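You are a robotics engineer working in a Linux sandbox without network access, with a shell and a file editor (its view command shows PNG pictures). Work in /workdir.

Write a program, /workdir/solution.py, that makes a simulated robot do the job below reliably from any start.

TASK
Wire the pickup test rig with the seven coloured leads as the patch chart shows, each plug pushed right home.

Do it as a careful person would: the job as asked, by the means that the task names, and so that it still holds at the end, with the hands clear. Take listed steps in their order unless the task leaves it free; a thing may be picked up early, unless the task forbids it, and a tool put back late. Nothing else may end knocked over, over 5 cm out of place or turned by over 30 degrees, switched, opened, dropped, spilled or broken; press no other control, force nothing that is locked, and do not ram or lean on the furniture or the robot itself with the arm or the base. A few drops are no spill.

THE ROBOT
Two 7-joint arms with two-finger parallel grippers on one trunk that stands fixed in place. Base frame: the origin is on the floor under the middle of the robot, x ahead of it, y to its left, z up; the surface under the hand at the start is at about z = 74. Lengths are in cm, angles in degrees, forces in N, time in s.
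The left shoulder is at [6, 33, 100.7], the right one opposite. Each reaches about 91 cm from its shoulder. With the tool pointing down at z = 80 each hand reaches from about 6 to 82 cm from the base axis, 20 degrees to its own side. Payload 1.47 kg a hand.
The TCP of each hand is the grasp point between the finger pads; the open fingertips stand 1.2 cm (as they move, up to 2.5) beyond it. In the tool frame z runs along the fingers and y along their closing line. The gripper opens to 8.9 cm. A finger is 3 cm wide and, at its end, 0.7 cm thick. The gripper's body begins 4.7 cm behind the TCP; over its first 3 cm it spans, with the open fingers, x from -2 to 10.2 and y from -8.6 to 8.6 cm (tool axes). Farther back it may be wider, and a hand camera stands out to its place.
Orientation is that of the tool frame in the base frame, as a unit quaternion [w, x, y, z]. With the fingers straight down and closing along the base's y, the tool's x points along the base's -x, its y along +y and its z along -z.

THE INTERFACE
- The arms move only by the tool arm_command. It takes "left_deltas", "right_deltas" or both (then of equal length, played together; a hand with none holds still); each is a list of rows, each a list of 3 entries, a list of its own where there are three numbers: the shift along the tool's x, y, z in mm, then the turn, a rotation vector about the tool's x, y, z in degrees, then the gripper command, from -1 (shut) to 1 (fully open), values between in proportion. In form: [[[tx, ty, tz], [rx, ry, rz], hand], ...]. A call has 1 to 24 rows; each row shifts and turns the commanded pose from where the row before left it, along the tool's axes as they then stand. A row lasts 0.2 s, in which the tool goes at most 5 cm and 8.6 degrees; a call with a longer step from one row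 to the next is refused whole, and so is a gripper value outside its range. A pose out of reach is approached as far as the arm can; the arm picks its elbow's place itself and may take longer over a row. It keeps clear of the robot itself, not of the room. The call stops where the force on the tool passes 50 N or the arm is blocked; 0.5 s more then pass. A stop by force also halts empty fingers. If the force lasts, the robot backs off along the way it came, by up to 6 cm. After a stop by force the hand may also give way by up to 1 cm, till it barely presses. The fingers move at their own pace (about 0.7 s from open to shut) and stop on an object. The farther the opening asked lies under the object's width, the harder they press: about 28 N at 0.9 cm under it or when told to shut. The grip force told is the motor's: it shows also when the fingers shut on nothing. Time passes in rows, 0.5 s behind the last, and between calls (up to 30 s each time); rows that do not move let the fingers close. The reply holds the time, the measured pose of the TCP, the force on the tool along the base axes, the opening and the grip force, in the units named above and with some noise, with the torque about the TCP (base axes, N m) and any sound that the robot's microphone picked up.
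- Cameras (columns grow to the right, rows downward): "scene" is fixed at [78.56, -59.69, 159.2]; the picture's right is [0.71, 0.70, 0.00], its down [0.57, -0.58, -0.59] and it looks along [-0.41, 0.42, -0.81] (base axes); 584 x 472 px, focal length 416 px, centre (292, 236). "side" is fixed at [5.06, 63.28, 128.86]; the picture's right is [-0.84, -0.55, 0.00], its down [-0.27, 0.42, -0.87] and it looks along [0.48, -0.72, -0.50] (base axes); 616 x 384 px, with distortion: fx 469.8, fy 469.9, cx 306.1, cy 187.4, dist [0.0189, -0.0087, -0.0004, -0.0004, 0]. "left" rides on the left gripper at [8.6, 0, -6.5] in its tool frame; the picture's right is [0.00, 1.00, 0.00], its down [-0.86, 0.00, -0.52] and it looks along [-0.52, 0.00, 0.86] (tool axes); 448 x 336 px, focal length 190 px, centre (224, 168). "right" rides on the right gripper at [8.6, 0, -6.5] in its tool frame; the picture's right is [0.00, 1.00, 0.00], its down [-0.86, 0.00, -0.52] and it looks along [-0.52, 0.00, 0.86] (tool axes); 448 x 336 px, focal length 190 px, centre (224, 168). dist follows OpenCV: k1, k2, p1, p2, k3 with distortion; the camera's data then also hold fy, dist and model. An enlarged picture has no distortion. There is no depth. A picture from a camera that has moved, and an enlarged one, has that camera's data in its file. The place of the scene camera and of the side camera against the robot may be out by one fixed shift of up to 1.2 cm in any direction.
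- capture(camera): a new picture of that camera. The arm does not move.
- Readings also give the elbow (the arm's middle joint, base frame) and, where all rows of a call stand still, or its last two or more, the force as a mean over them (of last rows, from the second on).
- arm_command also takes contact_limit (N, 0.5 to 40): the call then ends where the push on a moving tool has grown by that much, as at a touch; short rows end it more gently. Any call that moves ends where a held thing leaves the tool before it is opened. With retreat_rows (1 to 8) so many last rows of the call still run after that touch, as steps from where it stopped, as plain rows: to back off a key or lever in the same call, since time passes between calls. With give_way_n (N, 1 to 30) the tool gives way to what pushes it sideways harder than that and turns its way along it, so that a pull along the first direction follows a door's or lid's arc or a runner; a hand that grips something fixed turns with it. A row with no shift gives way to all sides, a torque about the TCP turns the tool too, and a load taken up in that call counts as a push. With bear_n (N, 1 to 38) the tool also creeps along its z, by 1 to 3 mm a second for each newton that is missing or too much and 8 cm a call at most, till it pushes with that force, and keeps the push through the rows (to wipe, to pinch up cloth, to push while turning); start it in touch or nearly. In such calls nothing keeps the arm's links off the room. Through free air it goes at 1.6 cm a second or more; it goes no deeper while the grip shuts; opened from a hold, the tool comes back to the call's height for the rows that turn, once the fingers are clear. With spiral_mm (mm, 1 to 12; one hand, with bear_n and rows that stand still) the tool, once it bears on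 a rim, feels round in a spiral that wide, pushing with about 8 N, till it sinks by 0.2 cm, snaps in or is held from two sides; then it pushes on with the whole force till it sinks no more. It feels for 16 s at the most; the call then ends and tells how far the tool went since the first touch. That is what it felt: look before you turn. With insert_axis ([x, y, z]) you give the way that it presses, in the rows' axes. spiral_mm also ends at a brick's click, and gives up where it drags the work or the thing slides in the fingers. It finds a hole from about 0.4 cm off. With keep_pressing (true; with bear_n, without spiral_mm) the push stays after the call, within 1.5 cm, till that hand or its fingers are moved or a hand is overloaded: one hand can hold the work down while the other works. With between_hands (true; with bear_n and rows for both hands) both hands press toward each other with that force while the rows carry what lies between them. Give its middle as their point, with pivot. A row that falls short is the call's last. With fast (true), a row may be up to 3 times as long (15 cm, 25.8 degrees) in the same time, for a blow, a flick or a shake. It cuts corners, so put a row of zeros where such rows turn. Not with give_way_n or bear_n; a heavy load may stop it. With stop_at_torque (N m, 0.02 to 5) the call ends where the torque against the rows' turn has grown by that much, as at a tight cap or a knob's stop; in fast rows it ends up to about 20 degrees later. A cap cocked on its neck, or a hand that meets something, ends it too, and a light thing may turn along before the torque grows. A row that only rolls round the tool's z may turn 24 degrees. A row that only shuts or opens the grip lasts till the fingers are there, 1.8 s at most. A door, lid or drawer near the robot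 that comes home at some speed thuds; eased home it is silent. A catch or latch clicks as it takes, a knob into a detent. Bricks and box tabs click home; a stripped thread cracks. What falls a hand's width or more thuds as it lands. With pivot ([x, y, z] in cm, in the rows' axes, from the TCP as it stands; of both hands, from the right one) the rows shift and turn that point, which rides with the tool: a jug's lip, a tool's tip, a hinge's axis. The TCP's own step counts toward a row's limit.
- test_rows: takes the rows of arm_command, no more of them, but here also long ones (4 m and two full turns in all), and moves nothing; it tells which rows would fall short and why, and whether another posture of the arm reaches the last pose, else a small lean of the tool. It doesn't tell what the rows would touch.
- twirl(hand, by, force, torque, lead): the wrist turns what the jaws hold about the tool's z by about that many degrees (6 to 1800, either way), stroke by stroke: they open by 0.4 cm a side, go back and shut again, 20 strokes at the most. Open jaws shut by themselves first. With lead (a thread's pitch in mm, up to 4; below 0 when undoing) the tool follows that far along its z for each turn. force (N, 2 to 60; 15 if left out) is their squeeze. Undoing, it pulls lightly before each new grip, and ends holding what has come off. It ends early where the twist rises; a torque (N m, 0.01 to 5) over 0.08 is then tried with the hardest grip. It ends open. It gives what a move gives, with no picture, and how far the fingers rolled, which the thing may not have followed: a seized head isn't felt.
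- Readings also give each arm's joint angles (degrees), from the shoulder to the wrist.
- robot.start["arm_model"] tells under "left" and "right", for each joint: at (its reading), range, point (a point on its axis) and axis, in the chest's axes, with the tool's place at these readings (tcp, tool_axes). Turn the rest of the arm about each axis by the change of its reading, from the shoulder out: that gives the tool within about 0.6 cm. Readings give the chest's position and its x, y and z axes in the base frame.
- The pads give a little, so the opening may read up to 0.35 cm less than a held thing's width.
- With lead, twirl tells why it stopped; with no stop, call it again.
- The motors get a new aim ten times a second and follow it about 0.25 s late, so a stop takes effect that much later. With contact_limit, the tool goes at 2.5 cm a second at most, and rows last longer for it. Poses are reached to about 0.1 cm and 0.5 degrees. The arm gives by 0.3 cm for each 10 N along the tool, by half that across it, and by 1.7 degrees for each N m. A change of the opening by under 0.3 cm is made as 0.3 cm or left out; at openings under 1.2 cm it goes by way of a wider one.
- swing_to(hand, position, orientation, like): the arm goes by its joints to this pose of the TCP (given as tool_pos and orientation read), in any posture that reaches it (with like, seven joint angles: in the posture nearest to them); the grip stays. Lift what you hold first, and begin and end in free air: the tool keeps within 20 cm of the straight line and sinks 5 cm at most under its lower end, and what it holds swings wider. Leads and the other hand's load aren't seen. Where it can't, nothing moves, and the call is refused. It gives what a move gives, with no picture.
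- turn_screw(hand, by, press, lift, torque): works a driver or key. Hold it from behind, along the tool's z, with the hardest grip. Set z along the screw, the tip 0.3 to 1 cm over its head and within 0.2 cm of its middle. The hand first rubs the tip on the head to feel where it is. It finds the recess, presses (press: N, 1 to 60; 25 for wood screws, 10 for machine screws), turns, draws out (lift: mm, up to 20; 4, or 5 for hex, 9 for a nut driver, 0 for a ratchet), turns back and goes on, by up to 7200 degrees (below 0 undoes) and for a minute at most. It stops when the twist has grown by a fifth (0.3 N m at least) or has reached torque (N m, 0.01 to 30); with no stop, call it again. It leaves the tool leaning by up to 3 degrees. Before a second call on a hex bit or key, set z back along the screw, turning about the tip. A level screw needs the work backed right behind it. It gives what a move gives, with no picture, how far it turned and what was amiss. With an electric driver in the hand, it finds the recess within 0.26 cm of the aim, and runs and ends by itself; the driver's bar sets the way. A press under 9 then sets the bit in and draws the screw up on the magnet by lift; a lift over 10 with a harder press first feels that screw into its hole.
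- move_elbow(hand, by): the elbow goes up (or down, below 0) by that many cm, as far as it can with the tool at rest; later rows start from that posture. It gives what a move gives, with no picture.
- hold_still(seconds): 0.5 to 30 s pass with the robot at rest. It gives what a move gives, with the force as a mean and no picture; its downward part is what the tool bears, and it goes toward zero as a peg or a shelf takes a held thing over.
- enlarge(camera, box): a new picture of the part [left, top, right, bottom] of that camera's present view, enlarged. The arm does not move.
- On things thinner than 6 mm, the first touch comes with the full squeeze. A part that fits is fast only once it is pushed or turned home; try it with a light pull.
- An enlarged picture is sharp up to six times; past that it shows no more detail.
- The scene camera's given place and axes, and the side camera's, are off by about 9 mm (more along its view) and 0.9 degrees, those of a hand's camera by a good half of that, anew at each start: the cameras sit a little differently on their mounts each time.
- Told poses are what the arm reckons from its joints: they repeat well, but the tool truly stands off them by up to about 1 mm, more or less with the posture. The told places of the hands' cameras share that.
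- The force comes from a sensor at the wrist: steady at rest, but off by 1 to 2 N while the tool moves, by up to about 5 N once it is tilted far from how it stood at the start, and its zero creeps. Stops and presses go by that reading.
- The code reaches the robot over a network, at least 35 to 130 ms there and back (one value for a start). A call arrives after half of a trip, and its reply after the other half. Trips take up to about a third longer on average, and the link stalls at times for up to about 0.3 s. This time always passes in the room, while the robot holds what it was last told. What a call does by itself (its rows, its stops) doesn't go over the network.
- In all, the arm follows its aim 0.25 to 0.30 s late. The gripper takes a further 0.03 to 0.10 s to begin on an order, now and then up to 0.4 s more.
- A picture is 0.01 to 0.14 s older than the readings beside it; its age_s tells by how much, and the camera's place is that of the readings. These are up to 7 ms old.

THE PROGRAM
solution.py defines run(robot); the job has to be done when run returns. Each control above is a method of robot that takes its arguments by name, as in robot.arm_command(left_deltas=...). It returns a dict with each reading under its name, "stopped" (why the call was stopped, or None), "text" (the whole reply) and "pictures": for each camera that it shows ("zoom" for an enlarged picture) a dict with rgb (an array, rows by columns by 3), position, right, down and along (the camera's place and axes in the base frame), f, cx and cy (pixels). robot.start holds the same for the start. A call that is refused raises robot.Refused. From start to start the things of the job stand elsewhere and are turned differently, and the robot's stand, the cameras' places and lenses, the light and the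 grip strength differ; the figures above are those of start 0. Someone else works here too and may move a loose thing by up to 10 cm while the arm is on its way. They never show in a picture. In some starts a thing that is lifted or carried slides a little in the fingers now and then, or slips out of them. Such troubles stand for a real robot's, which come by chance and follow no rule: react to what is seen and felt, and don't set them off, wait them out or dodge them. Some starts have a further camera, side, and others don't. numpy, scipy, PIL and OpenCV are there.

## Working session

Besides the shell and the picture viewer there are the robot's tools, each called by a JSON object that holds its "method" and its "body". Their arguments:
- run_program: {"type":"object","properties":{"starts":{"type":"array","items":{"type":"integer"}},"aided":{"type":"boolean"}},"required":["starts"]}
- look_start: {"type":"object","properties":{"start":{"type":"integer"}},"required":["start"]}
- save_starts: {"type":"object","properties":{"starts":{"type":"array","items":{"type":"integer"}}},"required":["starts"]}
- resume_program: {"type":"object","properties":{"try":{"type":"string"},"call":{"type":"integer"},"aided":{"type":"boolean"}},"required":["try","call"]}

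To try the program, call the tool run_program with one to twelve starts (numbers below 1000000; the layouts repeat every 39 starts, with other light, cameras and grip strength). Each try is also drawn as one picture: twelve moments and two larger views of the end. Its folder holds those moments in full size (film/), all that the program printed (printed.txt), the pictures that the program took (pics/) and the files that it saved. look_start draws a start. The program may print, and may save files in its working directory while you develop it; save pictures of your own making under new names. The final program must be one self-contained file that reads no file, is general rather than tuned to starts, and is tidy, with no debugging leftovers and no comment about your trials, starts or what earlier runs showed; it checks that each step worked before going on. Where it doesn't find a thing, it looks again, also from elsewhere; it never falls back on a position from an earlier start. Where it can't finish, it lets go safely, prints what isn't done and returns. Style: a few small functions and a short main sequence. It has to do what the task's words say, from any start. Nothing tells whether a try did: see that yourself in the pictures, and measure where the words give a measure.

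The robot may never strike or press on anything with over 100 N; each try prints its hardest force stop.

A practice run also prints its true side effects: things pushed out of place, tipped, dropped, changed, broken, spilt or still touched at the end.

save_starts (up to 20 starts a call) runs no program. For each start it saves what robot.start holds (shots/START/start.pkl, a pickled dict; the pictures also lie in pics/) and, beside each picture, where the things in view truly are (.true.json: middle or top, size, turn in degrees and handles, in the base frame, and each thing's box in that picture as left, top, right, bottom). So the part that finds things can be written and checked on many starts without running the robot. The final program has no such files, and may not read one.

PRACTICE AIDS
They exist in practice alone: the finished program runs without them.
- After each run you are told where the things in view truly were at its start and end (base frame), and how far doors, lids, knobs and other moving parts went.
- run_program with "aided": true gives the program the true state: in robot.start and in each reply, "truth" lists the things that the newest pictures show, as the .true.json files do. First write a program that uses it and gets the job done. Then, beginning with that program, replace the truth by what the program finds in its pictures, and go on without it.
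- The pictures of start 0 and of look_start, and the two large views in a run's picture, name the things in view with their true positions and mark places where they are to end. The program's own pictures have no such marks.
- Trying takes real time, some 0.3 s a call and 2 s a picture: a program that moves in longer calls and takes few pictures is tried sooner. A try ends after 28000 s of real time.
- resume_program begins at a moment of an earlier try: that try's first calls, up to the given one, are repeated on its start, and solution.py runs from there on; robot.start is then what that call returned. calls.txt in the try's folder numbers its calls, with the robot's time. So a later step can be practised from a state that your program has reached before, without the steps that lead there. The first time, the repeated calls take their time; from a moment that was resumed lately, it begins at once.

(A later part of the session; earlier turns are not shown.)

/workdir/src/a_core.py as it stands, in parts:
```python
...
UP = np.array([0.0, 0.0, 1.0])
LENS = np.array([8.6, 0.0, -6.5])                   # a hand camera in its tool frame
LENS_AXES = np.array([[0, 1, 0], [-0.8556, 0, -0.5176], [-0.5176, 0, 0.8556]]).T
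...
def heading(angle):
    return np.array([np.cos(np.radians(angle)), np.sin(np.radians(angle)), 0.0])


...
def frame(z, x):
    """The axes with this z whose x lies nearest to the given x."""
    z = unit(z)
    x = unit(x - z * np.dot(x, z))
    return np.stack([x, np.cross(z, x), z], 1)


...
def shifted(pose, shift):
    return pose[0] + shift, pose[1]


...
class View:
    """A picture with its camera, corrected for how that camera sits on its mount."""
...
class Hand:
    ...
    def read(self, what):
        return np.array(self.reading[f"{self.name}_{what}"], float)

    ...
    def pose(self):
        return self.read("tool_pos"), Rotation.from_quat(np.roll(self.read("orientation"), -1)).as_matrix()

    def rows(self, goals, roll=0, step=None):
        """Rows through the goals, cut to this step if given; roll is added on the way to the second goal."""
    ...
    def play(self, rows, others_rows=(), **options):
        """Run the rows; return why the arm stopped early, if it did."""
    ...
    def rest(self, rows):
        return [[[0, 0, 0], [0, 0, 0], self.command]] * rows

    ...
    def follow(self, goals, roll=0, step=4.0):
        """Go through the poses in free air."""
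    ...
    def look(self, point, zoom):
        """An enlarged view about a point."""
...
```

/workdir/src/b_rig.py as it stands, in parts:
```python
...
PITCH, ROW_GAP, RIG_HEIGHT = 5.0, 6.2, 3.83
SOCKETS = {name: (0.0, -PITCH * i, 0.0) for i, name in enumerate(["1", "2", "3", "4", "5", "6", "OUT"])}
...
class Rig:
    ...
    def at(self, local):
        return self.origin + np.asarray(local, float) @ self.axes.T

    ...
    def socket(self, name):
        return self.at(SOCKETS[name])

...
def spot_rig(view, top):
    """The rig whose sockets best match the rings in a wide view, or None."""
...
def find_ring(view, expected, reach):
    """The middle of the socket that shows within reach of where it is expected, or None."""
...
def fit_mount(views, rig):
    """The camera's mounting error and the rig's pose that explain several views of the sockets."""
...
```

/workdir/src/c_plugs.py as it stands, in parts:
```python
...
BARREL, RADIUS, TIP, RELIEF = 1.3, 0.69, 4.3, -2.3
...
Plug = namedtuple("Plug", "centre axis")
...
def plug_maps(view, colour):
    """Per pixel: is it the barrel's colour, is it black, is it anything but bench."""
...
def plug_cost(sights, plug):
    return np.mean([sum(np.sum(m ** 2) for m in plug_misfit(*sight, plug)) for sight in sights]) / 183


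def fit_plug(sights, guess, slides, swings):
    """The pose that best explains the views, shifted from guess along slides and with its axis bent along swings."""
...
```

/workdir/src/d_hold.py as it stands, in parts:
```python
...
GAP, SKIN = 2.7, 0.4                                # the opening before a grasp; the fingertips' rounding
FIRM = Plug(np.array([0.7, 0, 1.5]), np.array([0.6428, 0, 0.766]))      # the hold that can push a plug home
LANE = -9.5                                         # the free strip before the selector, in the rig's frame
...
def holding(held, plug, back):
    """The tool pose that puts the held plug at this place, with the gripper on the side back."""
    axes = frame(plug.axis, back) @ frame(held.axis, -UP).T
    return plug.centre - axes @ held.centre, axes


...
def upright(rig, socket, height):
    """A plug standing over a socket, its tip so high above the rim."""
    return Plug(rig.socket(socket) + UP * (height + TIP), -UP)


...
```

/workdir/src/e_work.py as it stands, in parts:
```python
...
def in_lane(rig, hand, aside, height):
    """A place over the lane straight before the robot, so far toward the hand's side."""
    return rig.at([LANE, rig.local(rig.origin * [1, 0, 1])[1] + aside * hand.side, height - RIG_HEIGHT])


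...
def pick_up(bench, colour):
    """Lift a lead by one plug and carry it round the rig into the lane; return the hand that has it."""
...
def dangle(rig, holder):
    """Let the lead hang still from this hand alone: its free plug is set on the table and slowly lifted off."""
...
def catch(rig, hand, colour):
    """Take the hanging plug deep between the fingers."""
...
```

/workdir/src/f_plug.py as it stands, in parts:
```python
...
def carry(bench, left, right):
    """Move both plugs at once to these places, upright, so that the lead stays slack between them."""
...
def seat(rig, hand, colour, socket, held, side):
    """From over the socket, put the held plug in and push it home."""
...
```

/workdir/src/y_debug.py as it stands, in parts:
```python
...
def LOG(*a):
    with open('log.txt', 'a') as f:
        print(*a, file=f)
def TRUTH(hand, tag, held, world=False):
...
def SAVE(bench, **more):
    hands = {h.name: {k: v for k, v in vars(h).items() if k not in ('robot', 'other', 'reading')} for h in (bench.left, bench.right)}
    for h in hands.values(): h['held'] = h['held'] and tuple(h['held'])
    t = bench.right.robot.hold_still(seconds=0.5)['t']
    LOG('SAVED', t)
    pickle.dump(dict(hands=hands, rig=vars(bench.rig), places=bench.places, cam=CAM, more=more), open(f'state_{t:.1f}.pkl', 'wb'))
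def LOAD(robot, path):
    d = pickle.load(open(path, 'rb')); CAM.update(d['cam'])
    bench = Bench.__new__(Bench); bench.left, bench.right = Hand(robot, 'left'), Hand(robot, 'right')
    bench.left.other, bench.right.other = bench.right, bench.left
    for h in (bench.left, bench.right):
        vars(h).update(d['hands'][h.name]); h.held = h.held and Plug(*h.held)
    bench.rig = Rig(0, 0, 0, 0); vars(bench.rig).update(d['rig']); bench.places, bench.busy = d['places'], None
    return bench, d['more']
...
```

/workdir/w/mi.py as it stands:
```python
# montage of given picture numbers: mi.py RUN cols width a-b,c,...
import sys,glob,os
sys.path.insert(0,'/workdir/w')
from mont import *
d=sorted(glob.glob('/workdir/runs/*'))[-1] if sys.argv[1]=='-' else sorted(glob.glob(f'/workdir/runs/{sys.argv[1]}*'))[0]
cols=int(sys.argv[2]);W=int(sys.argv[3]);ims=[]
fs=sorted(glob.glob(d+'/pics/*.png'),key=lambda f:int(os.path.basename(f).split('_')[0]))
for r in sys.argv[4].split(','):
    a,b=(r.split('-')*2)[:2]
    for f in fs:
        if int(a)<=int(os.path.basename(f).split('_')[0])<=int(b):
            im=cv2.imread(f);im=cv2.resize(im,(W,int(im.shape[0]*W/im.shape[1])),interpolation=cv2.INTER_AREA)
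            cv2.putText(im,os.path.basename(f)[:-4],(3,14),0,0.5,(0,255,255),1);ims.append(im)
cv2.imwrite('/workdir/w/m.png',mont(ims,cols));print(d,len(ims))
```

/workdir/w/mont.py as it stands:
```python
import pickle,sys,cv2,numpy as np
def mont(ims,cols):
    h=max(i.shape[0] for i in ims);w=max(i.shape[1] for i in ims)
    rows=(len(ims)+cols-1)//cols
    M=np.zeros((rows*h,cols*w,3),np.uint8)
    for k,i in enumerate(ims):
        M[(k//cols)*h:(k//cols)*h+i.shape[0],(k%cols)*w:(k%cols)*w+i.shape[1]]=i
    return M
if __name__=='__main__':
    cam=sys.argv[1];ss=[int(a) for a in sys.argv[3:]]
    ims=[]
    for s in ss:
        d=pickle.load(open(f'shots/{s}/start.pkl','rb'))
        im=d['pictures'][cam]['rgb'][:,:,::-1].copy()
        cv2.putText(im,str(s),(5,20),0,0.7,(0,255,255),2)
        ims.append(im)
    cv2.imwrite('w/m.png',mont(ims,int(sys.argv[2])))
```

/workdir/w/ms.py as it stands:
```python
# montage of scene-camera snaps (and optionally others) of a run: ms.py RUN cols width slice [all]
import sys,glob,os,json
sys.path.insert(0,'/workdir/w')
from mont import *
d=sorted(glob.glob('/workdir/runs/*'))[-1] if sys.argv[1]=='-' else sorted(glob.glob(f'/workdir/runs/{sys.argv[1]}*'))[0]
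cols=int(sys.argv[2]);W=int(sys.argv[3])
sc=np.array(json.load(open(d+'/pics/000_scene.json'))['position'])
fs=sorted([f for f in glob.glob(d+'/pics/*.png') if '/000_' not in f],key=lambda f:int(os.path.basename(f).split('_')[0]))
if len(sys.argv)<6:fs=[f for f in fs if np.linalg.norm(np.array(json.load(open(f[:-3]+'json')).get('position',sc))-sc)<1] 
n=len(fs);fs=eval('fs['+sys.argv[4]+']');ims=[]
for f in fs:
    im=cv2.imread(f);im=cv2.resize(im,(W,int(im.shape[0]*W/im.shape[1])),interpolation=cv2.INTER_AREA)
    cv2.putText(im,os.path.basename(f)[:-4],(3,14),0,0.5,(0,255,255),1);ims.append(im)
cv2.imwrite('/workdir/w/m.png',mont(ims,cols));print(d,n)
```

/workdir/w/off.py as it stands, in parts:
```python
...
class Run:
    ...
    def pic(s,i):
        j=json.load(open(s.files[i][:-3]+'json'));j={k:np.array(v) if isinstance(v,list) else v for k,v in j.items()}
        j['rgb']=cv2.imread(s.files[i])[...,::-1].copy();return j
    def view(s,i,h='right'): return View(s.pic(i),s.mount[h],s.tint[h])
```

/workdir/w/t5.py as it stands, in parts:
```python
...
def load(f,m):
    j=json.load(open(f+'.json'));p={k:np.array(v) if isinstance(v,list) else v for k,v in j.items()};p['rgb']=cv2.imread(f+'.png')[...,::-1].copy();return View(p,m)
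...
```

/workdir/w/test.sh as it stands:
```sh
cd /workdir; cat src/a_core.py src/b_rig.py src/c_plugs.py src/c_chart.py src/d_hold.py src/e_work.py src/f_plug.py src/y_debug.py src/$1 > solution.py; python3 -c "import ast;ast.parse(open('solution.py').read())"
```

```bash
cd /workdir && grep -v -e '   found' $(ls -d runs/* | tail -1)/log.txt | cut -c1-170; python3 w/ms.py - 3 520 :
```

```text
 pick left -0.2 [-1.3  12.2  -3.14] [ 1.   -0.04 -0.  ] [1. 0. 0.] [-0. -0. -1.]
   refit 0.06 [ 0.01  0.02 -0.18] [-0. -0. -0.]
 hangs [ 0.59 -3.52 -0.25] [ 0.04  0.09 -1.  ]
   TRUTH hanging [34.1, -3.3, 79.1] -164.0 4 off [-0.09  0.09 -0.02] want tilt 5.4 bearing 67 gap 8.87
   TRUTH hanging [34.1, -3.3, 79.1] -164.0 4 off [-0.09  0.09 -0.02] want tilt 5.4 bearing 67 gap 8.87
   TRUTH hanging [34.1, -3.3, 79.1] -164.0 4 off [-0.09  0.09 -0.02] want tilt 5.4 bearing 67 gap 8.87
   TRUTH before [34.1, -3.3, 79.1] -164.0 4 off [-0.15  0.04 -0.02] want tilt 5.7 bearing 63 gap 4.15
   TRUTH shut [34.2, -3.3, 79.1] -164.0 5 off [-0.16 -0.07 -0.02] want tilt 5.7 bearing 63 gap 1.39
 hangs [0.15 2.24 0.01] [-0.05 -0.04 -1.  ]
   TRUTH hanging [33.7, 2.3, 79.5] -12.0 3 off [-0.03  0.14 -0.19] want tilt 3.5 bearing -142 gap 8.87
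   TRUTH hanging [33.7, 2.3, 79.5] -12.0 3 off [-0.03  0.14 -0.19] want tilt 3.5 bearing -142 gap 8.87
   TRUTH hanging [33.7, 2.3, 79.5] -12.0 3 off [-0.03  0.14 -0.19] want tilt 3.5 bearing -142 gap 8.87
   TRUTH before [33.7, 2.3, 79.5] -12.0 3 off [ 0.12  0.15 -0.14] want tilt 3.3 bearing -140 gap 4.22
   TRUTH shut [33.6, 2.3, 79.5] -12.0 3 off [ 0.11  0.04 -0.14] want tilt 3.3 bearing -140 gap 1.39
SAVED 180.1
   TRUTH over [49.2, 3.6, 85.1] -164.0 2 off [-0.06  0.   -0.03] want tilt 0.4 bearing 164 gap 1.39
   ring [-0.14 -0.07 -0.  ] [-26.  29.  62. 125.  26.  22.  95.]
   TRUTH peck [49.2, 3.8, 80.1] -165.0 1 off [-0.05 -0.06 -0.08] want tilt 0.4 bearing 145 gap 1.39
   probes [0. 0.] [1.12]
   push 14 -0.88 [-1.6 -2.2 13.6] 1.39 
   push 17 -1.06 [ 0.4 -1.3 13.5] 1.39 snap
   TRUTH over [43.0, -6.3, 85.3] 33.0 1 off [ 0.1   0.09 -0.15] want tilt 0.4 bearing -109 gap 1.39
   ring [ 0.3  -0.01  0.  ] [-53. -35. 104. 133. 103.  20. 105.]
   TRUTH peck [42.8, -6.2, 81.0] 33.0 1 off [ 0.06  0.04 -0.15] want tilt 0.6 bearing 22 gap 1.39
   TRUTH peck [43.0, -6.2, 80.8] 33.0 1 off [ 0.11  0.08 -0.13] want tilt 0.5 bearing 108 gap 1.39
   TRUTH peck [43.0, -6.3, 80.0] 33.0 1 off [ 0.08 -0.01 -0.15] want tilt 0.5 bearing -88 gap 1.39
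   probes [-0.3  -0.17] [0.29 0.36 0.22 0.26 0.47 0.22 0.22 0.39 0.2  0.42 1.29]
   push 14 -0.84 [-3.9  1.7 13.8] 1.39 
   push 17 -0.09 [-1.9  1.6 16.8] 1.39 
   push 19 -0.9 [-3.1  2.  18.8] 1.39 snap
SAVED 280.6
 pick right -0.2 [ -7.82 -38.73  -3.14] [ 0.84  0.55 -0.  ] [1. 0. 0.] [-0.  0. -1.]
   refit 0.08 [-0.02 -0.   -0.15] [ 0.01  0.   -0.  ]
 hangs [ 0.53  3.11 -0.53] [ 0.04 -0.07 -1.  ]
   TRUTH hanging [34.1, 3.2, 79.0] -8.0 4 off [ 0.06  0.15 -0.22] want tilt 4.8 bearing -61 gap 8.84
   TRUTH hanging [34.1, 3.2, 79.0] -8.0 4 off [ 0.06  0.15 -0.22] want tilt 4.8 bearing -61 gap 8.84
   TRUTH hanging [34.1, 3.2, 79.0] -8.0 4 off [ 0.06  0.15 -0.22] want tilt 4.8 bearing -61 gap 8.84
   TRUTH before [34.1, 3.2, 79.0] -8.0 4 off [ 0.18  0.06 -0.23] want tilt 5.0 bearing -59 gap 4.25
   TRUTH shut [34.1, 3.2, 79.0] -8.0 4 off [ 0.18  0.08 -0.24] want tilt 4.9 bearing -58 gap 1.39
 hangs [ 0.18 -2.71  0.22] [-0.05  0.04 -1.  ]
   TRUTH hanging [33.6, -2.5, 79.6] -178.0 3 off [-0.1   0.14 -0.06] want tilt 3.6 bearing 139 gap 8.87
   TRUTH hanging [33.6, -2.5, 79.6] -178.0 3 off [-0.1   0.14 -0.06] want tilt 3.6 bearing 139 gap 8.87
   TRUTH hanging [33.6, -2.5, 79.6] -178.0 3 off [-0.1   0.14 -0.06] want tilt 3.6 bearing 139 gap 8.87
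   TRUTH before [33.6, -2.5, 79.6] -178.0 3 off [-0.16 -0.03 -0.08] want tilt 3.5 bearing 139 gap 4.22
   TRUTH shut [33.6, -2.5, 79.6] -178.0 3 off [-0.16 -0.03 -0.09] want tilt 3.5 bearing 139 gap 1.39
SAVED 428.6
   TRUTH over [49.3, -1.4, 85.2] -178.0 1 off [-0.12 -0.04 -0.08] want tilt 0.6 bearing -41 gap 1.39
   ring [-0.02 -0.04 -0.  ] [-89. -34. 105. 123.  84.  68.  60.]
   TRUTH peck [49.2, -1.2, 80.0] -178.0 1 off [-0.17  0.02 -0.02] want tilt 0.4 bearing 100 gap 1.39
   probes [0. 0.] [1.16]
   push 14 -0.89 [-1.4 -0.9 14.6] 1.39 
   push 17 -0.78 [ 0.  -1.8 13.4] 1.39 
   push 19 -0.07 [-1.5 -1.5 20.3] 1.39 
   push 21 -0.02 [-0.4 -0.6 21.5] 1.39 
   push 16 -0.21 [-0.4 -0.8 15.5] 0.54 snap
   TRUTH over [43.0, 3.6, 85.4] 37.0 1 off [ 0.09  0.05 -0.23] want tilt 0.5 bearing -74 gap 1.36
   ring [ 0.2   0.02 -0.  ] [127. -14. -80. 155.  42. -18. 132.]
   TRUTH peck [42.9, 3.8, 81.0] 37.0 1 off [ 0.06  0.11 -0.24] want tilt 0.5 bearing -57 gap 1.36
   TRUTH peck [43.0, 3.7, 80.2] 37.0 1 off [ 0.12  0.06 -0.19] want tilt 0.5 bearing 116 gap 1.36
   probes [-0.2  0. ] [0.38 1.13]
   push 14 -1.04 [-1.9  1.4 12.9] 1.36 
   push 17 -0.09 [-2.5  2.4 16.5] 1.36 
   push 19 -0.81 [-2.1  1.4 18.3] 1.36 
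   push 21 0.0 [-2.3  2.4 20.5] 1.36 
   push 16 -0.23 [-1.9  1.3 16.4] 0.61 snap
SAVED 518.6Traceback (most recent call last):
  File "/workdir/w/ms.py", line 7, in <module>
    sc=np.array(json.load(open(d+'/pics/000_scene.json'))['position'])
                          ~~~~^^^^^^^^^^^^^^^^^^^^^^^^^^
FileNotFoundError: [Errno 2] No such file or directory: '/workdir/runs/033_start0/pics/000_scene.json'
```

```bash
cd /workdir && python3 - <<'EOF'
s=open('w/ms.py').read()
s=s.replace("sc=np.array(json.load(open(d+'/pics/000_scene.json'))['position'])\n","")
s=s.replace("np.linalg.norm(np.array(json.load(open(f[:-3]+'json')).get('position',sc))-sc)<1","json.load(open(f[:-3]+'json')).get('position',[0,0,999])[2]>140")
open('w/ms.py','w').write(s)
EOF
python3 w/ms.py - 3 520 :
```

```text
/workdir/runs/033_start0 6
```

View /workdir/w/m.png

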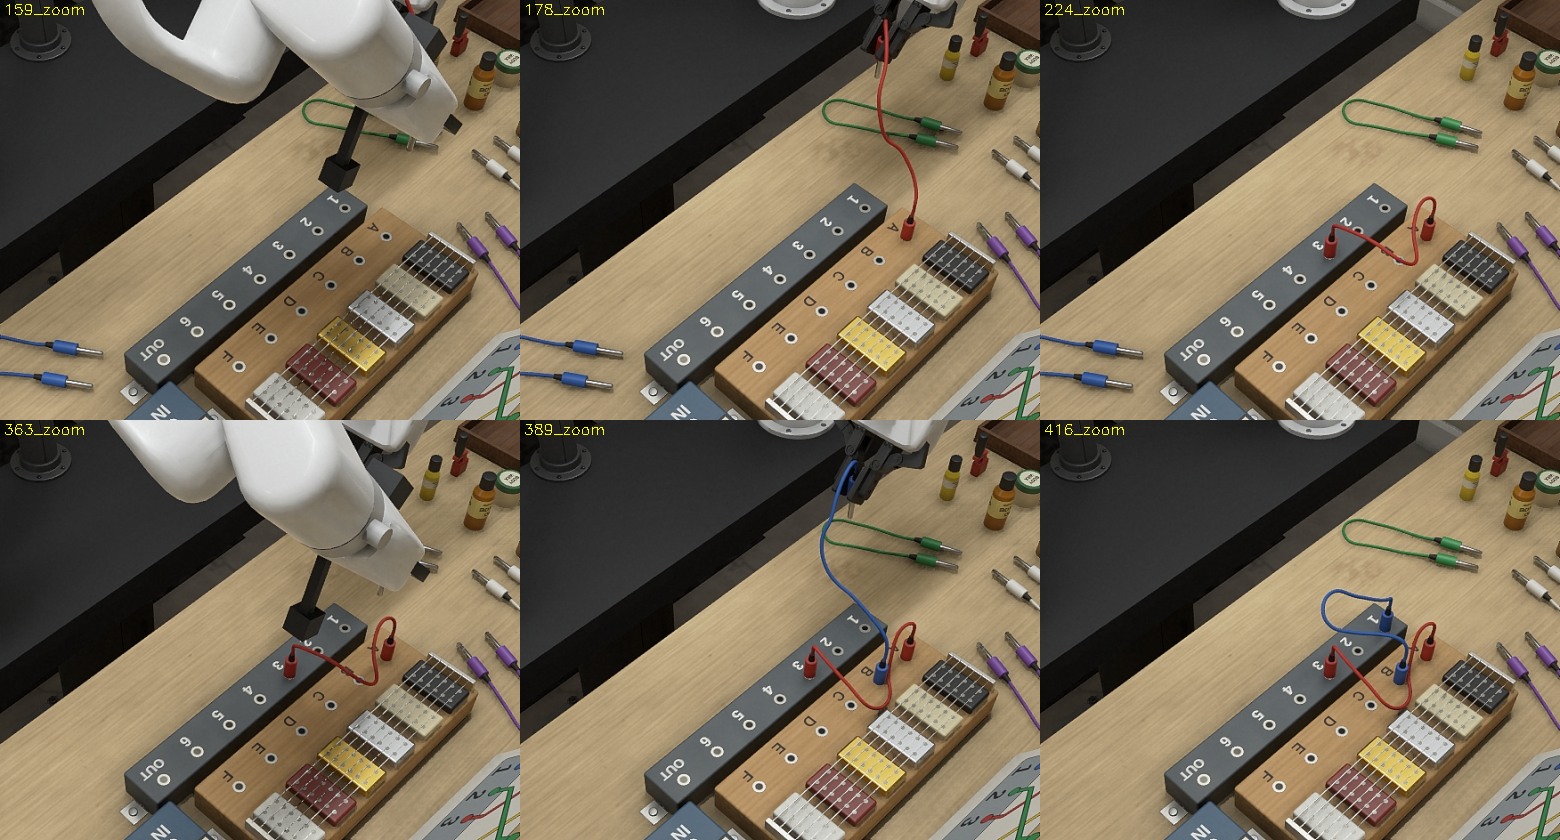

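```bash
cd /workdir && sed -i 's/FIRM = Plug(np.array(\[0.7, 0, 1.5\]), /FIRM = Plug(np.array([1.05, 0, 1.95]), /' src/d_hold.py && cat > src/z_t5.py <<'EOF'
AIDED = True
def run(robot):
    bench, _ = LOAD(robot, '/workdir/runs/032_start0/state_62.3.pkl')
    rig = bench.rig; bench.busy = bench.right
    colour, near, far = 'red', '3', 'A'
    holder = pick_up(bench, colour)
    for _ in range(2):
        dangle(rig, holder)
        catch(rig, holder.other, colour)
        holder = holder.other
    height = RIG_HEIGHT + TIP + 14
    carry(bench, *(in_lane(rig, hand, 6, height) for hand in (bench.left, bench.right)))
    carry(bench, rig.at([-6, SOCKETS[far][1] + 7, TIP + 12]), upright(rig, far, 14).centre)
    hand, side = bench.right, heading(-90)
    hand.follow([holding(FIRM, upright(rig, far, 4), side)], step=2)
    SAVE(bench)
    rim = find_ring(hand.look(rig.socket(far), 3), rig.socket(far), 0.6)
    TRUTH(hand, 'over', FIRM)
    for method in 'AB':
        for probe in [(0, 0), (0.25, 0), (-0.25, 0), (0, 0.25), (0.4, 0), (-0.4, 0), (0, -0.4), (0.55, 0), (-0.55, 0)]:
            touching = holding(FIRM, Plug(rim + frame(UP, side)[:, :2] @ probe + TIP * UP, -UP), side)
            hand.follow([shifted(hand.pose, UP * max(0, touching[0][2] + 0.5 - hand.pose[0][2])), shifted(touching, 0.6 * UP)], step=1)
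            t = hand.reading['t']; axis = (-UP @ hand.pose[1]).tolist()
            if method == 'A':
                s = hand.play(hand.rest(10), bear_n=6, give_way_n=1.5, insert_axis=axis)
            else:
                s = hand.play(hand.rest(3), bear_n=8, spiral_mm=8, insert_axis=axis)
            LOG(method, probe, s, 'dt', round(hand.reading['t'] - t, 1), (hand.pose[0] - touching[0]) @ frame(UP, side), hand.read('force'), [l[:200] for l in hand.reading['text'].split('\n') if 'spiral' in l or 'sank' in l or 'sink' in l])
        TRUTH(hand, 'after', FIRM)
    hand.follow([shifted(hand.pose, 3 * UP)])
    seat(rig, hand, colour, far, FIRM, side)
    TRUTH(hand, 'home', FIRM)
    for _ in range(5):
        s = hand.play(hand.rows([shifted(hand.pose, 0.5 * UP)], step=0.15) + hand.rest(3))
        LOG('pull', s, hand.read('force'), hand.read('finger_gap'), hand.reading.get('heard'))
        TRUTH(hand, 'pull', FIRM)
EOF
sh w/test.sh z_t5.py
```

```text
(no output)
```

{"method": "resume_program", "body": {"try": "032_start0", "call": 45, "aided": true}}

```text
start 0: the program ran to its end; ended at 422 s after 172 calls; force stops 0; side effects: tr red lead a is still touched; tr red lead b is still touched; tr red lead is still touched; picture: runs/034_start0/film.png
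truly, at the start (base frame, cm): green patch lead middle [30.7, 19.5, 74.4]; green plug middle [39.1, 24.6, 74.7], turned -70.0 degrees; green plug middle [40.3, 21.8, 74.7], turned -67.0 degrees; red patch lead middle [32.6, 14.9, 74.3]; red plug middle [42.6, 15.8, 74.7], turned -93.0 degrees; red plug middle [41.8, 11.8, 74.7], turned -96.0 degrees; white patch lead middle [60.1, 26.1, 74.3]; white plug middle [50.8, 29.5, 74.7], turned 82.0 degrees; white plug middle [50.2, 25.4, 74.7], turned 82.0 degrees; purple patch lead middle [65.8, 11.5, 74.3]; purple plug middle [57.4, 16.9, 74.7], turned 69.0 degrees; purple plug middle [55.9, 12.9, 74.7], turned 69.0 degrees; blue patch lead middle [26.7, -38.1, 74.3]; blue plug middle [33.6, -31.0, 74.7], turned -56.0 degrees; blue plug middle [35.9, -34.5, 74.7], turned -56.0 degrees; orange patch lead middle [38.1, -50.1, 74.3]
truly, at the end (base frame, cm): green patch lead middle [30.9, 19.2, 74.3]; green plug middle [39.2, 24.4, 74.7], turned -70.0 degrees; green plug middle [40.5, 21.6, 74.7], turned -65.0 degrees; red patch lead middle [43.6, 4.0, 90.9]; red plug middle [37.0, 10.7, 93.4], turned -8.0 degrees; red plug middle [49.0, 6.6, 80.0], turned 174.0 degrees; white patch lead middle [60.1, 26.1, 74.3]; white plug middle [50.8, 29.5, 74.7], turned 82.0 degrees; white plug middle [50.2, 25.4, 74.7], turned 82.0 degrees; purple patch lead middle [65.8, 11.5, 74.3]; purple plug middle [57.4, 16.9, 74.7], turned 69.0 degrees; purple plug middle [55.9, 12.9, 74.7], turned 69.0 degrees; blue patch lead middle [26.7, -38.1, 74.3]; blue plug middle [33.6, -31.0, 74.7], turned -56.0 degrees; blue plug middle [35.9, -34.5, 74.7], turned -56.0 degrees; orange patch lead middle [38.1, -50.1, 74.3]
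```

```bash
cd /workdir && grep -v -e '   found' -e 'TRUTH hanging' $(ls -d runs/* | tail -1)/log.txt | cut -c1-250
```

```text
 pick left -0.2 [-1.31 12.2  -3.14] [ 1.   -0.04 -0.  ] [1. 0. 0.] [-0. -0. -1.]
   refit 0.07 [ 0.01  0.   -0.14] [ 0.  0. -0.]
 hangs [ 0.63 -3.67 -0.29] [ 0.04  0.07 -1.  ]
   TRUTH before [34.2, -3.4, 79.1] -168.0 4 off [-0.21 -0.07 -0.04] want tilt 4.9 bearing 58 gap 4.15
   TRUTH shut [34.1, -3.4, 79.0] -168.0 4 off [-0.25 -0.    0.04] want tilt 4.6 bearing 59 gap 1.39
 hangs [ 0.14  1.89 -0.37] [-0.06 -0.05 -1.  ]
   TRUTH before [33.6, 2.0, 79.1] -8.0 4 off [ 0.18  0.1  -0.15] want tilt 4.3 bearing -135 gap 4.22
   TRUTH shut [33.6, 2.0, 79.1] -8.0 4 off [ 0.17  0.1  -0.15] want tilt 4.3 bearing -135 gap 1.36
SAVED 188.5
   TRUTH over [49.2, 3.7, 85.0] -168.0 1 off [-0.13 -0.08  0.07] want tilt 0.5 bearing 5 gap 1.39
A (0, 0) None dt 2.7 [-0.03  0.03 -1.02] [-1.  -1.9  4.8] []
A (0.25, 0) None dt 2.6 [-0.07  0.01 -1.01] [-1.  -2.   4.6] []
A (-0.25, 0) None dt 2.6 [-0.03  0.03  0.1 ] [ 0.3 -0.2  5.5] []
A (0, 0.25) None dt 2.7 [ 0.07 -0.05 -0.06] [-1.5 -1.9  7.3] []
A (0.4, 0) None dt 2.6 [-0.09  0.02 -0.81] [ 1.1 -0.5  0. ] []
A (-0.4, 0) None dt 2.8 [ 0.   -0.02  0.07] [-0.3 -0.9  5.5] []
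A (0, -0.4) None dt 2.7 [ 0.   -0.04  0.12] [-0.4 -0.9  5.6] []
A (0.55, 0) None dt 2.6 [-0.11  0.05 -0.73] [-1.4 -0.9  6.3] []
A (-0.55, 0) None dt 2.7 [0.08 0.01 0.06] [-0.1 -1.   5.6] []
   TRUTH after [49.2, 4.4, 81.1] -170.0 6 off [-0.24 -0.06  0.1 ] want tilt 0.5 bearing 43 gap 1.39
B (0, 0) stopped in row 3 (right hand): it sank and bears again, or is held from two sides; the commanded pose is now the measured one dt 7.4 [ 0.57  0.22 -0.7 ] [-0.1 -0.2  0.5] ['stopped in row 3 (right hand): it sank and bears again, or is held fr
B (0.25, 0) stopped in row 3 (right hand): it sank and bears again, or is held from two sides; the commanded pose is now the measured one dt 5.0 [ 0.1   0.01 -0.83] [ 1.1 -0.9  0.6] ['stopped in row 3 (right hand): it sank and bears again, or is held
B (-0.25, 0) None dt 17.6 [ 0.65  0.24 -0.52] [ 3.5 -1.1  5.5] []
B (0, 0.25) stopped in row 3 (right hand): it sank and bears again, or is held from two sides; the commanded pose is now the measured one dt 9.2 [ 0.54  0.   -1.34] [ 0.2 -0.4  0.6] ['stopped in row 3 (right hand): it sank and bears again, or is held
B (0.4, 0) stopped in row 3 (right hand): it sank and bears again, or is held from two sides; the commanded pose is now the measured one dt 5.8 [ 0.65  0.04 -2.28] [ 0.5 -0.7  1.1] ['stopped in row 3 (right hand): it sank and bears again, or is held 
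B (-0.4, 0) stopped in row 3 (right hand): it sank and bears again, or is held from two sides; the commanded pose is now the measured one dt 5.4 [-0.1   0.14 -3.37] [ 0.2 -0.6  1.1] ['stopped in row 3 (right hand): it sank and bears again, or is held
B (0, -0.4) None dt 19.7 [-0.7  -0.13 -3.51] [-3.6 -2.5  8.4] []
B (0.55, 0) None dt 19.6 [ 0.62 -0.13 -3.65] [ 4.6 -1.5  8.1] []
B (-0.55, 0) None dt 19.9 [ 0.08 -0.66 -3.66] [ 1.2 -5.7  9.8] []
   TRUTH after [48.5, 5.1, 78.5] -180.0 90 off [-0.95 -0.05 -1.02] want tilt 0.4 bearing 74 gap 1.36
   TRUTH over [48.5, 5.2, 81.5] -180.0 90 off [-1.   -0.04 -1.02] want tilt 0.8 bearing 105 gap 1.36
   ring [-0.14 -0.07  0.  ] [-13.  29.  50. 124.  42.  20.  80.]
   TRUTH peck [49.2, 4.7, 80.5] -180.0 90 off [-1.   -0.06 -1.04] want tilt 0.5 bearing 37 gap 1.36
   probes [0. 0.] [1.69]
   push 14 -1.96 [-0.7 -0.6 14.3] 1.36 
   push 17 0.0 [-1.2 -1.3 16.4] 1.36 
   push 19 0.0 [-0.1 -0.1 17.4] 1.36 
   push 21 0.0 [-0.2 -1.5 19.5] 1.36 
   push 16 -3.44 [-1.4 -4.  14.1] 0.44 
   push 20 -0.01 [-0.2 -1.5 20.3] 0.44 
   push 24 0.01 [ 0.3 -0.9 23.5] 0.44 
   push 28 -0.02 [ 1.3 -1.8 27.1] 0.41 
pull None [ 0.5 -0.9  0. ] 0.37 None
pull None [ 0.4 -0.8 -0.3] 0.37 None
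pull None [ 0.5 -0.8 -0.4] 0.37 None
pull None [ 0.4 -0.8 -0.4] 0.37 None
pull None [ 0.5 -0.7 -0.3] 0.37 None
```

```bash
cd /workdir && ls runs/033_start0/pics | grep png | tr '\n' ' ' | sed 's/.png//g'; python3 w/mi.py 033 4 440 163-166,182-185,367-370,393-396
```

```text
061_zoom 065_zoom 068_zoom 075_zoom 079_zoom 082_zoom 090_zoom 108_zoom 112_zoom 115_zoom 116_right 117_right 118_right 123_right 125_right 138_zoom 141_zoom 145_zoom 146_left 147_left 148_left 152_left 154_left 159_zoom 162_zoom 163_right 164_zoom 168_right 178_zoom 182_zoom 183_left 184_zoom 187_left 197_left 214_left 224_zoom 229_zoom 232_zoom 235_zoom 241_zoom 245_zoom 248_zoom 253_zoom 258_zoom 264_zoom 276_zoom 279_zoom 292_zoom 298_zoom 316_zoom 319_zoom 322_zoom 323_left 324_left 325_left 329_left 331_left 343_zoom 346_zoom 349_zoom 350_right 352_right 353_right 357_right 359_right 363_zoom 366_zoom 367_right 368_zoom 371_right 389_zoom 392_zoom 393_left 394_zoom 397_left 400_left 416_zoom /workdir/runs/033_start0 9
```

View /workdir/w/m.png

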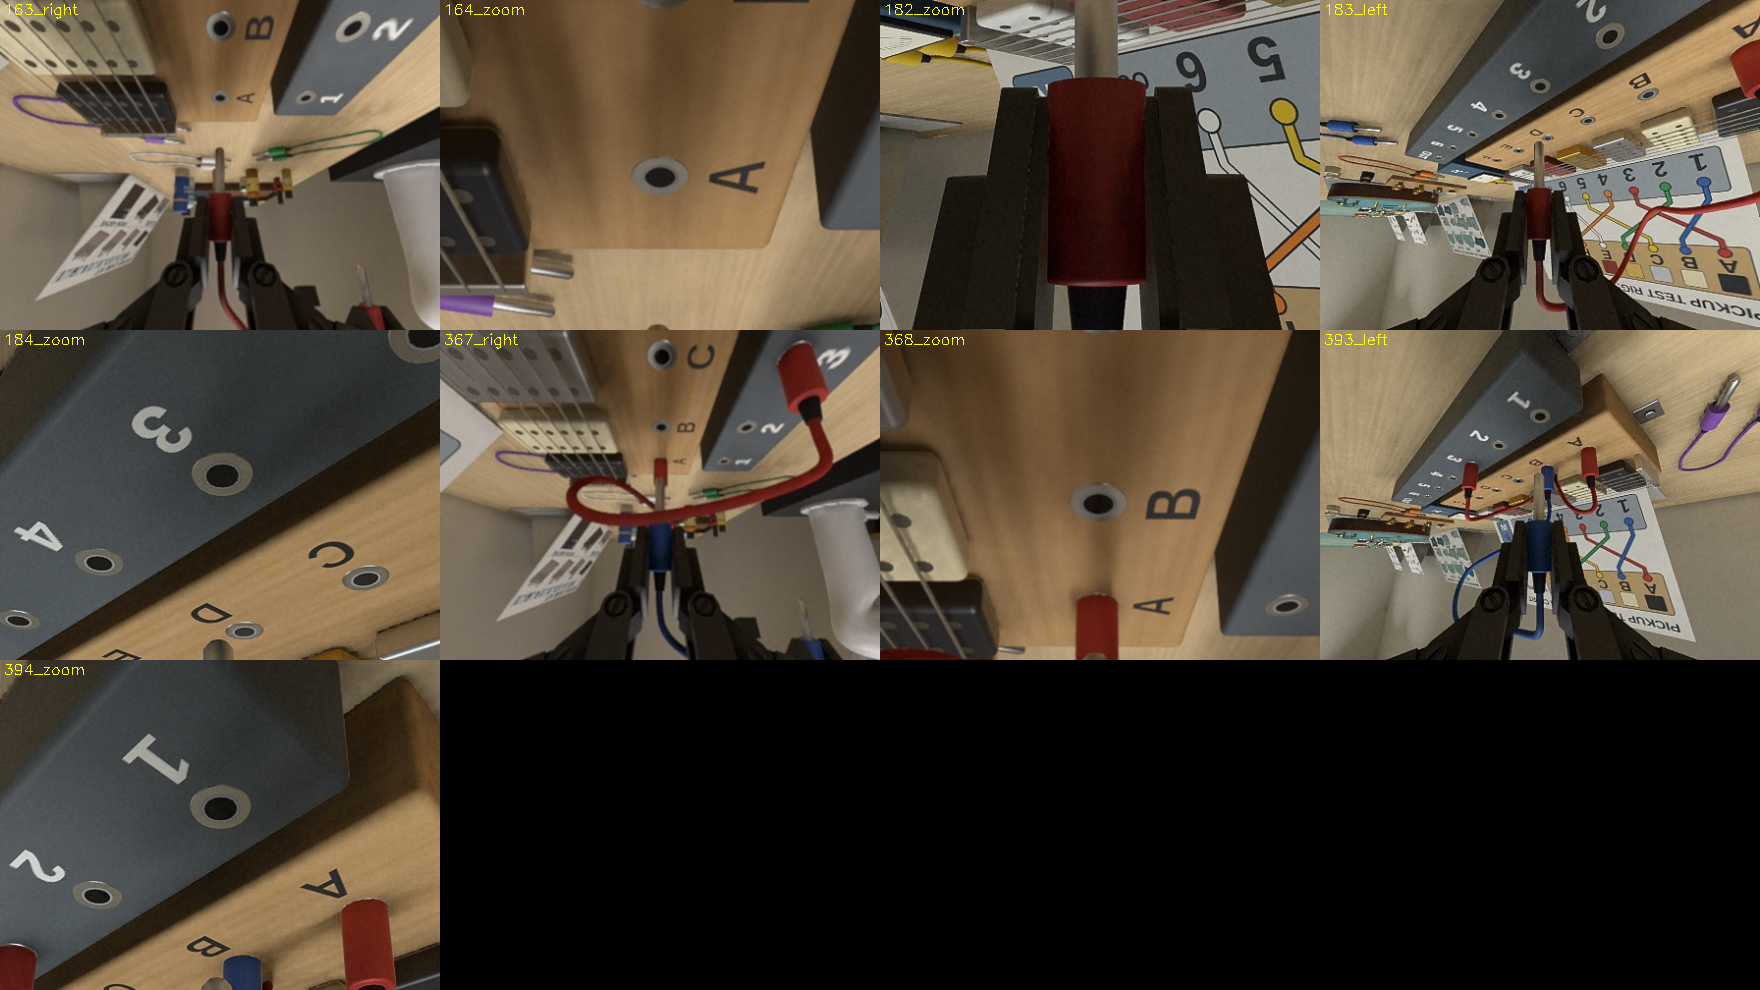

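```bash
cd /workdir && cat > w/t7.py <<'EOF'
exec(open('/workdir/w/off.py').read())
for name in ['032','027_start11','027_start21','028_start0','024_start21']:
    R=Run(name)
    v=[View(R.pic(i),np.zeros(6)) for i in R.ids[:11]]
    rig=spot_rig(v[0],77.8)
    for h,vs in(('left',v[1:6]),('right',v[6:11])):
        m,r=fit_mount(vs,rig); print(name,h,m,r.origin,round(r.yaw,2), r.socket('OUT'))
EOF
python3 w/t7.py; grep -h 'true\b' /dev/null; python3 - <<'EOF'
import json
t=json.load(open('/workdir/shots/0/pics/000_scene.true.json'))
t=t if isinstance(t,list) else t['things']
print(set(x['name'] for x in t))
EOF
```

```text
032 left [-0.02  0.    0.57 -0.25  0.38  0.02] [42.92  3.59 77.85] 0.04 [ 42.94 -26.41  77.85]
032 right [ 0.03 -0.41  0.24 -0.62  0.04  0.04] [42.98  3.54 77.84] -0.02 [ 42.96 -26.46  77.84]
027_start11 left [-0.26 -0.16 -0.09 -0.38  0.07 -0.14] [38.11 18.78 77.83] -0.12 [ 38.05 -11.22  77.83]
027_start11 right [-0.16 -0.28 -0.41  0.78  0.1  -0.48] [38.24 18.77 77.87] -0.25 [ 38.11 -11.23  77.87]
027_start21 left [ 0.04 -0.56  0.14  0.24 -0.06 -0.11] [53.14 18.78 77.83] -0.1 [ 53.09 -11.22  77.83]
027_start21 right [-0.06  0.17  0.56  0.63  0.26 -0.17] [53.1  18.65 77.85] 0.05 [ 53.13 -11.35  77.85]
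028_start0 left [-0.05  0.05  0.57 -0.2   0.35 -0.07] [42.87  3.63 77.84] 0.13 [ 42.94 -26.37  77.84]
028_start0 right [-0.01 -0.38  0.2  -0.58  0.06  0.09] [42.97  3.56 77.87] -0.07 [ 42.94 -26.44  77.87]
024_start21 left [ 0.03 -0.52  0.15  0.26 -0.05 -0.11] [53.12 18.78 77.82] -0.11 [ 53.07 -11.22  77.82]
024_start21 right [-0.07  0.18  0.56  0.62  0.21 -0.29] [53.05 18.69 77.86] 0.16 [ 53.13 -11.31  77.86]
{'orange patch lead', 'white patch lead', 'green plug', 'white plug', 'blue plug', 'red patch lead', 'blue patch lead', 'purple patch lead', 'purple plug', 'green patch lead', 'red plug'}
```

```bash
cd /workdir && cat > w/t8.py <<'EOF'
exec(open('/workdir/w/off.py').read())
R=Run('032'); R.files.update({int(os.path.basename(f).split('_')[0]):f for f in glob.glob('/workdir/runs/033_start0/pics/*.png')})
H=Plug(np.array([0.7,0,1.5]),FIRM.axis)
for i,h,c in[(162,'right','red'),(182,'left','red'),(366,'right','blue'),(392,'left','blue')]:
    v=R.view(i,h); p=v.picture
    A=np.stack([p['right'],p['down'],p['along']],1)@np.linalg.inv(LENS_AXES); P=p['position']-A@LENS
    # an enlarged picture keeps the camera's axes?
    s=[(v,plug_maps(v,c))]; g=Plug(P+A@H.centre,A@H.axis); F=frame(g.axis,-A[:,2])
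    f=fit_plug(s,g,F.T,np.zeros((0,3))); print(i,h,(f.centre-g.centre)@F,round(plug_cost(s,f),2), p['f'],p['cx'],p['cy'],p['rgb'].shape)
    f=fit_plug(s,g,F.T,F.T[:1]); print('   ',(f.centre-g.centre)@F,(f.axis-g.axis)@F,round(plug_cost(s,f),2))
EOF
python3 w/t8.py
```

```text
162 right [-0.14  0.   -0.03] 0.32 760.2 224.0 -14.0 (336, 448, 3)
    [-0.13 -0.   -0.04] [ 0.05  0.   -0.  ] 0.33
182 left [-0.04  0.   -0.06] 0.31 760.2 224.0 -14.0 (336, 448, 3)
    [ 0.1  -0.   -0.09] [-0.09 -0.   -0.  ] 0.3
366 right [-0.18 -0.02 -0.03] 0.27 760.2 224.0 -14.0 (336, 448, 3)
    [-0.22 -0.02 -0.05] [ 0.04 -0.   -0.  ] 0.27
392 left [-0.1   0.01 -0.18] 0.4 760.2 224.0 -14.0 (336, 448, 3)
    [ 0.08  0.   -0.27] [ 0.51  0.   -0.14] 0.31
```

```bash
cd /workdir && python3 w/mi.py 027_start11 4 440 1175,1204,1234 && cp w/m.png w/m1.png && python3 w/mi.py 027_start0 4 440 1169,1201 && cp w/m.png w/m2.png && ls runs/027_start21/pics | grep png | tr '\n' ' ' | sed 's/.png//g' && python3 w/mi.py 027_start21 4 440 53-200 && python3 -c "
import cv2,numpy as np
a=[cv2.imread('/workdir/w/'+f) for f in('m1.png','m2.png','m.png')]
W=max(x.shape[1] for x in a)
cv2.imwrite('/workdir/w/m.png',np.vstack([np.pad(x,((0,0),(0,W-x.shape[1]),(0,0))) for x in a]))"
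```

```text
/workdir/runs/027_start11 3
/workdir/runs/027_start0 2
000_left 000_right 000_scene 000_side 010_zoom 017_zoom 020_zoom 024_zoom 027_zoom 031_zoom 038_zoom 041_zoom 045_zoom 048_zoom 052_zoom 055_zoom 059_zoom 063_zoom 067_zoom 071_zoom /workdir/runs/027_start21 5
```

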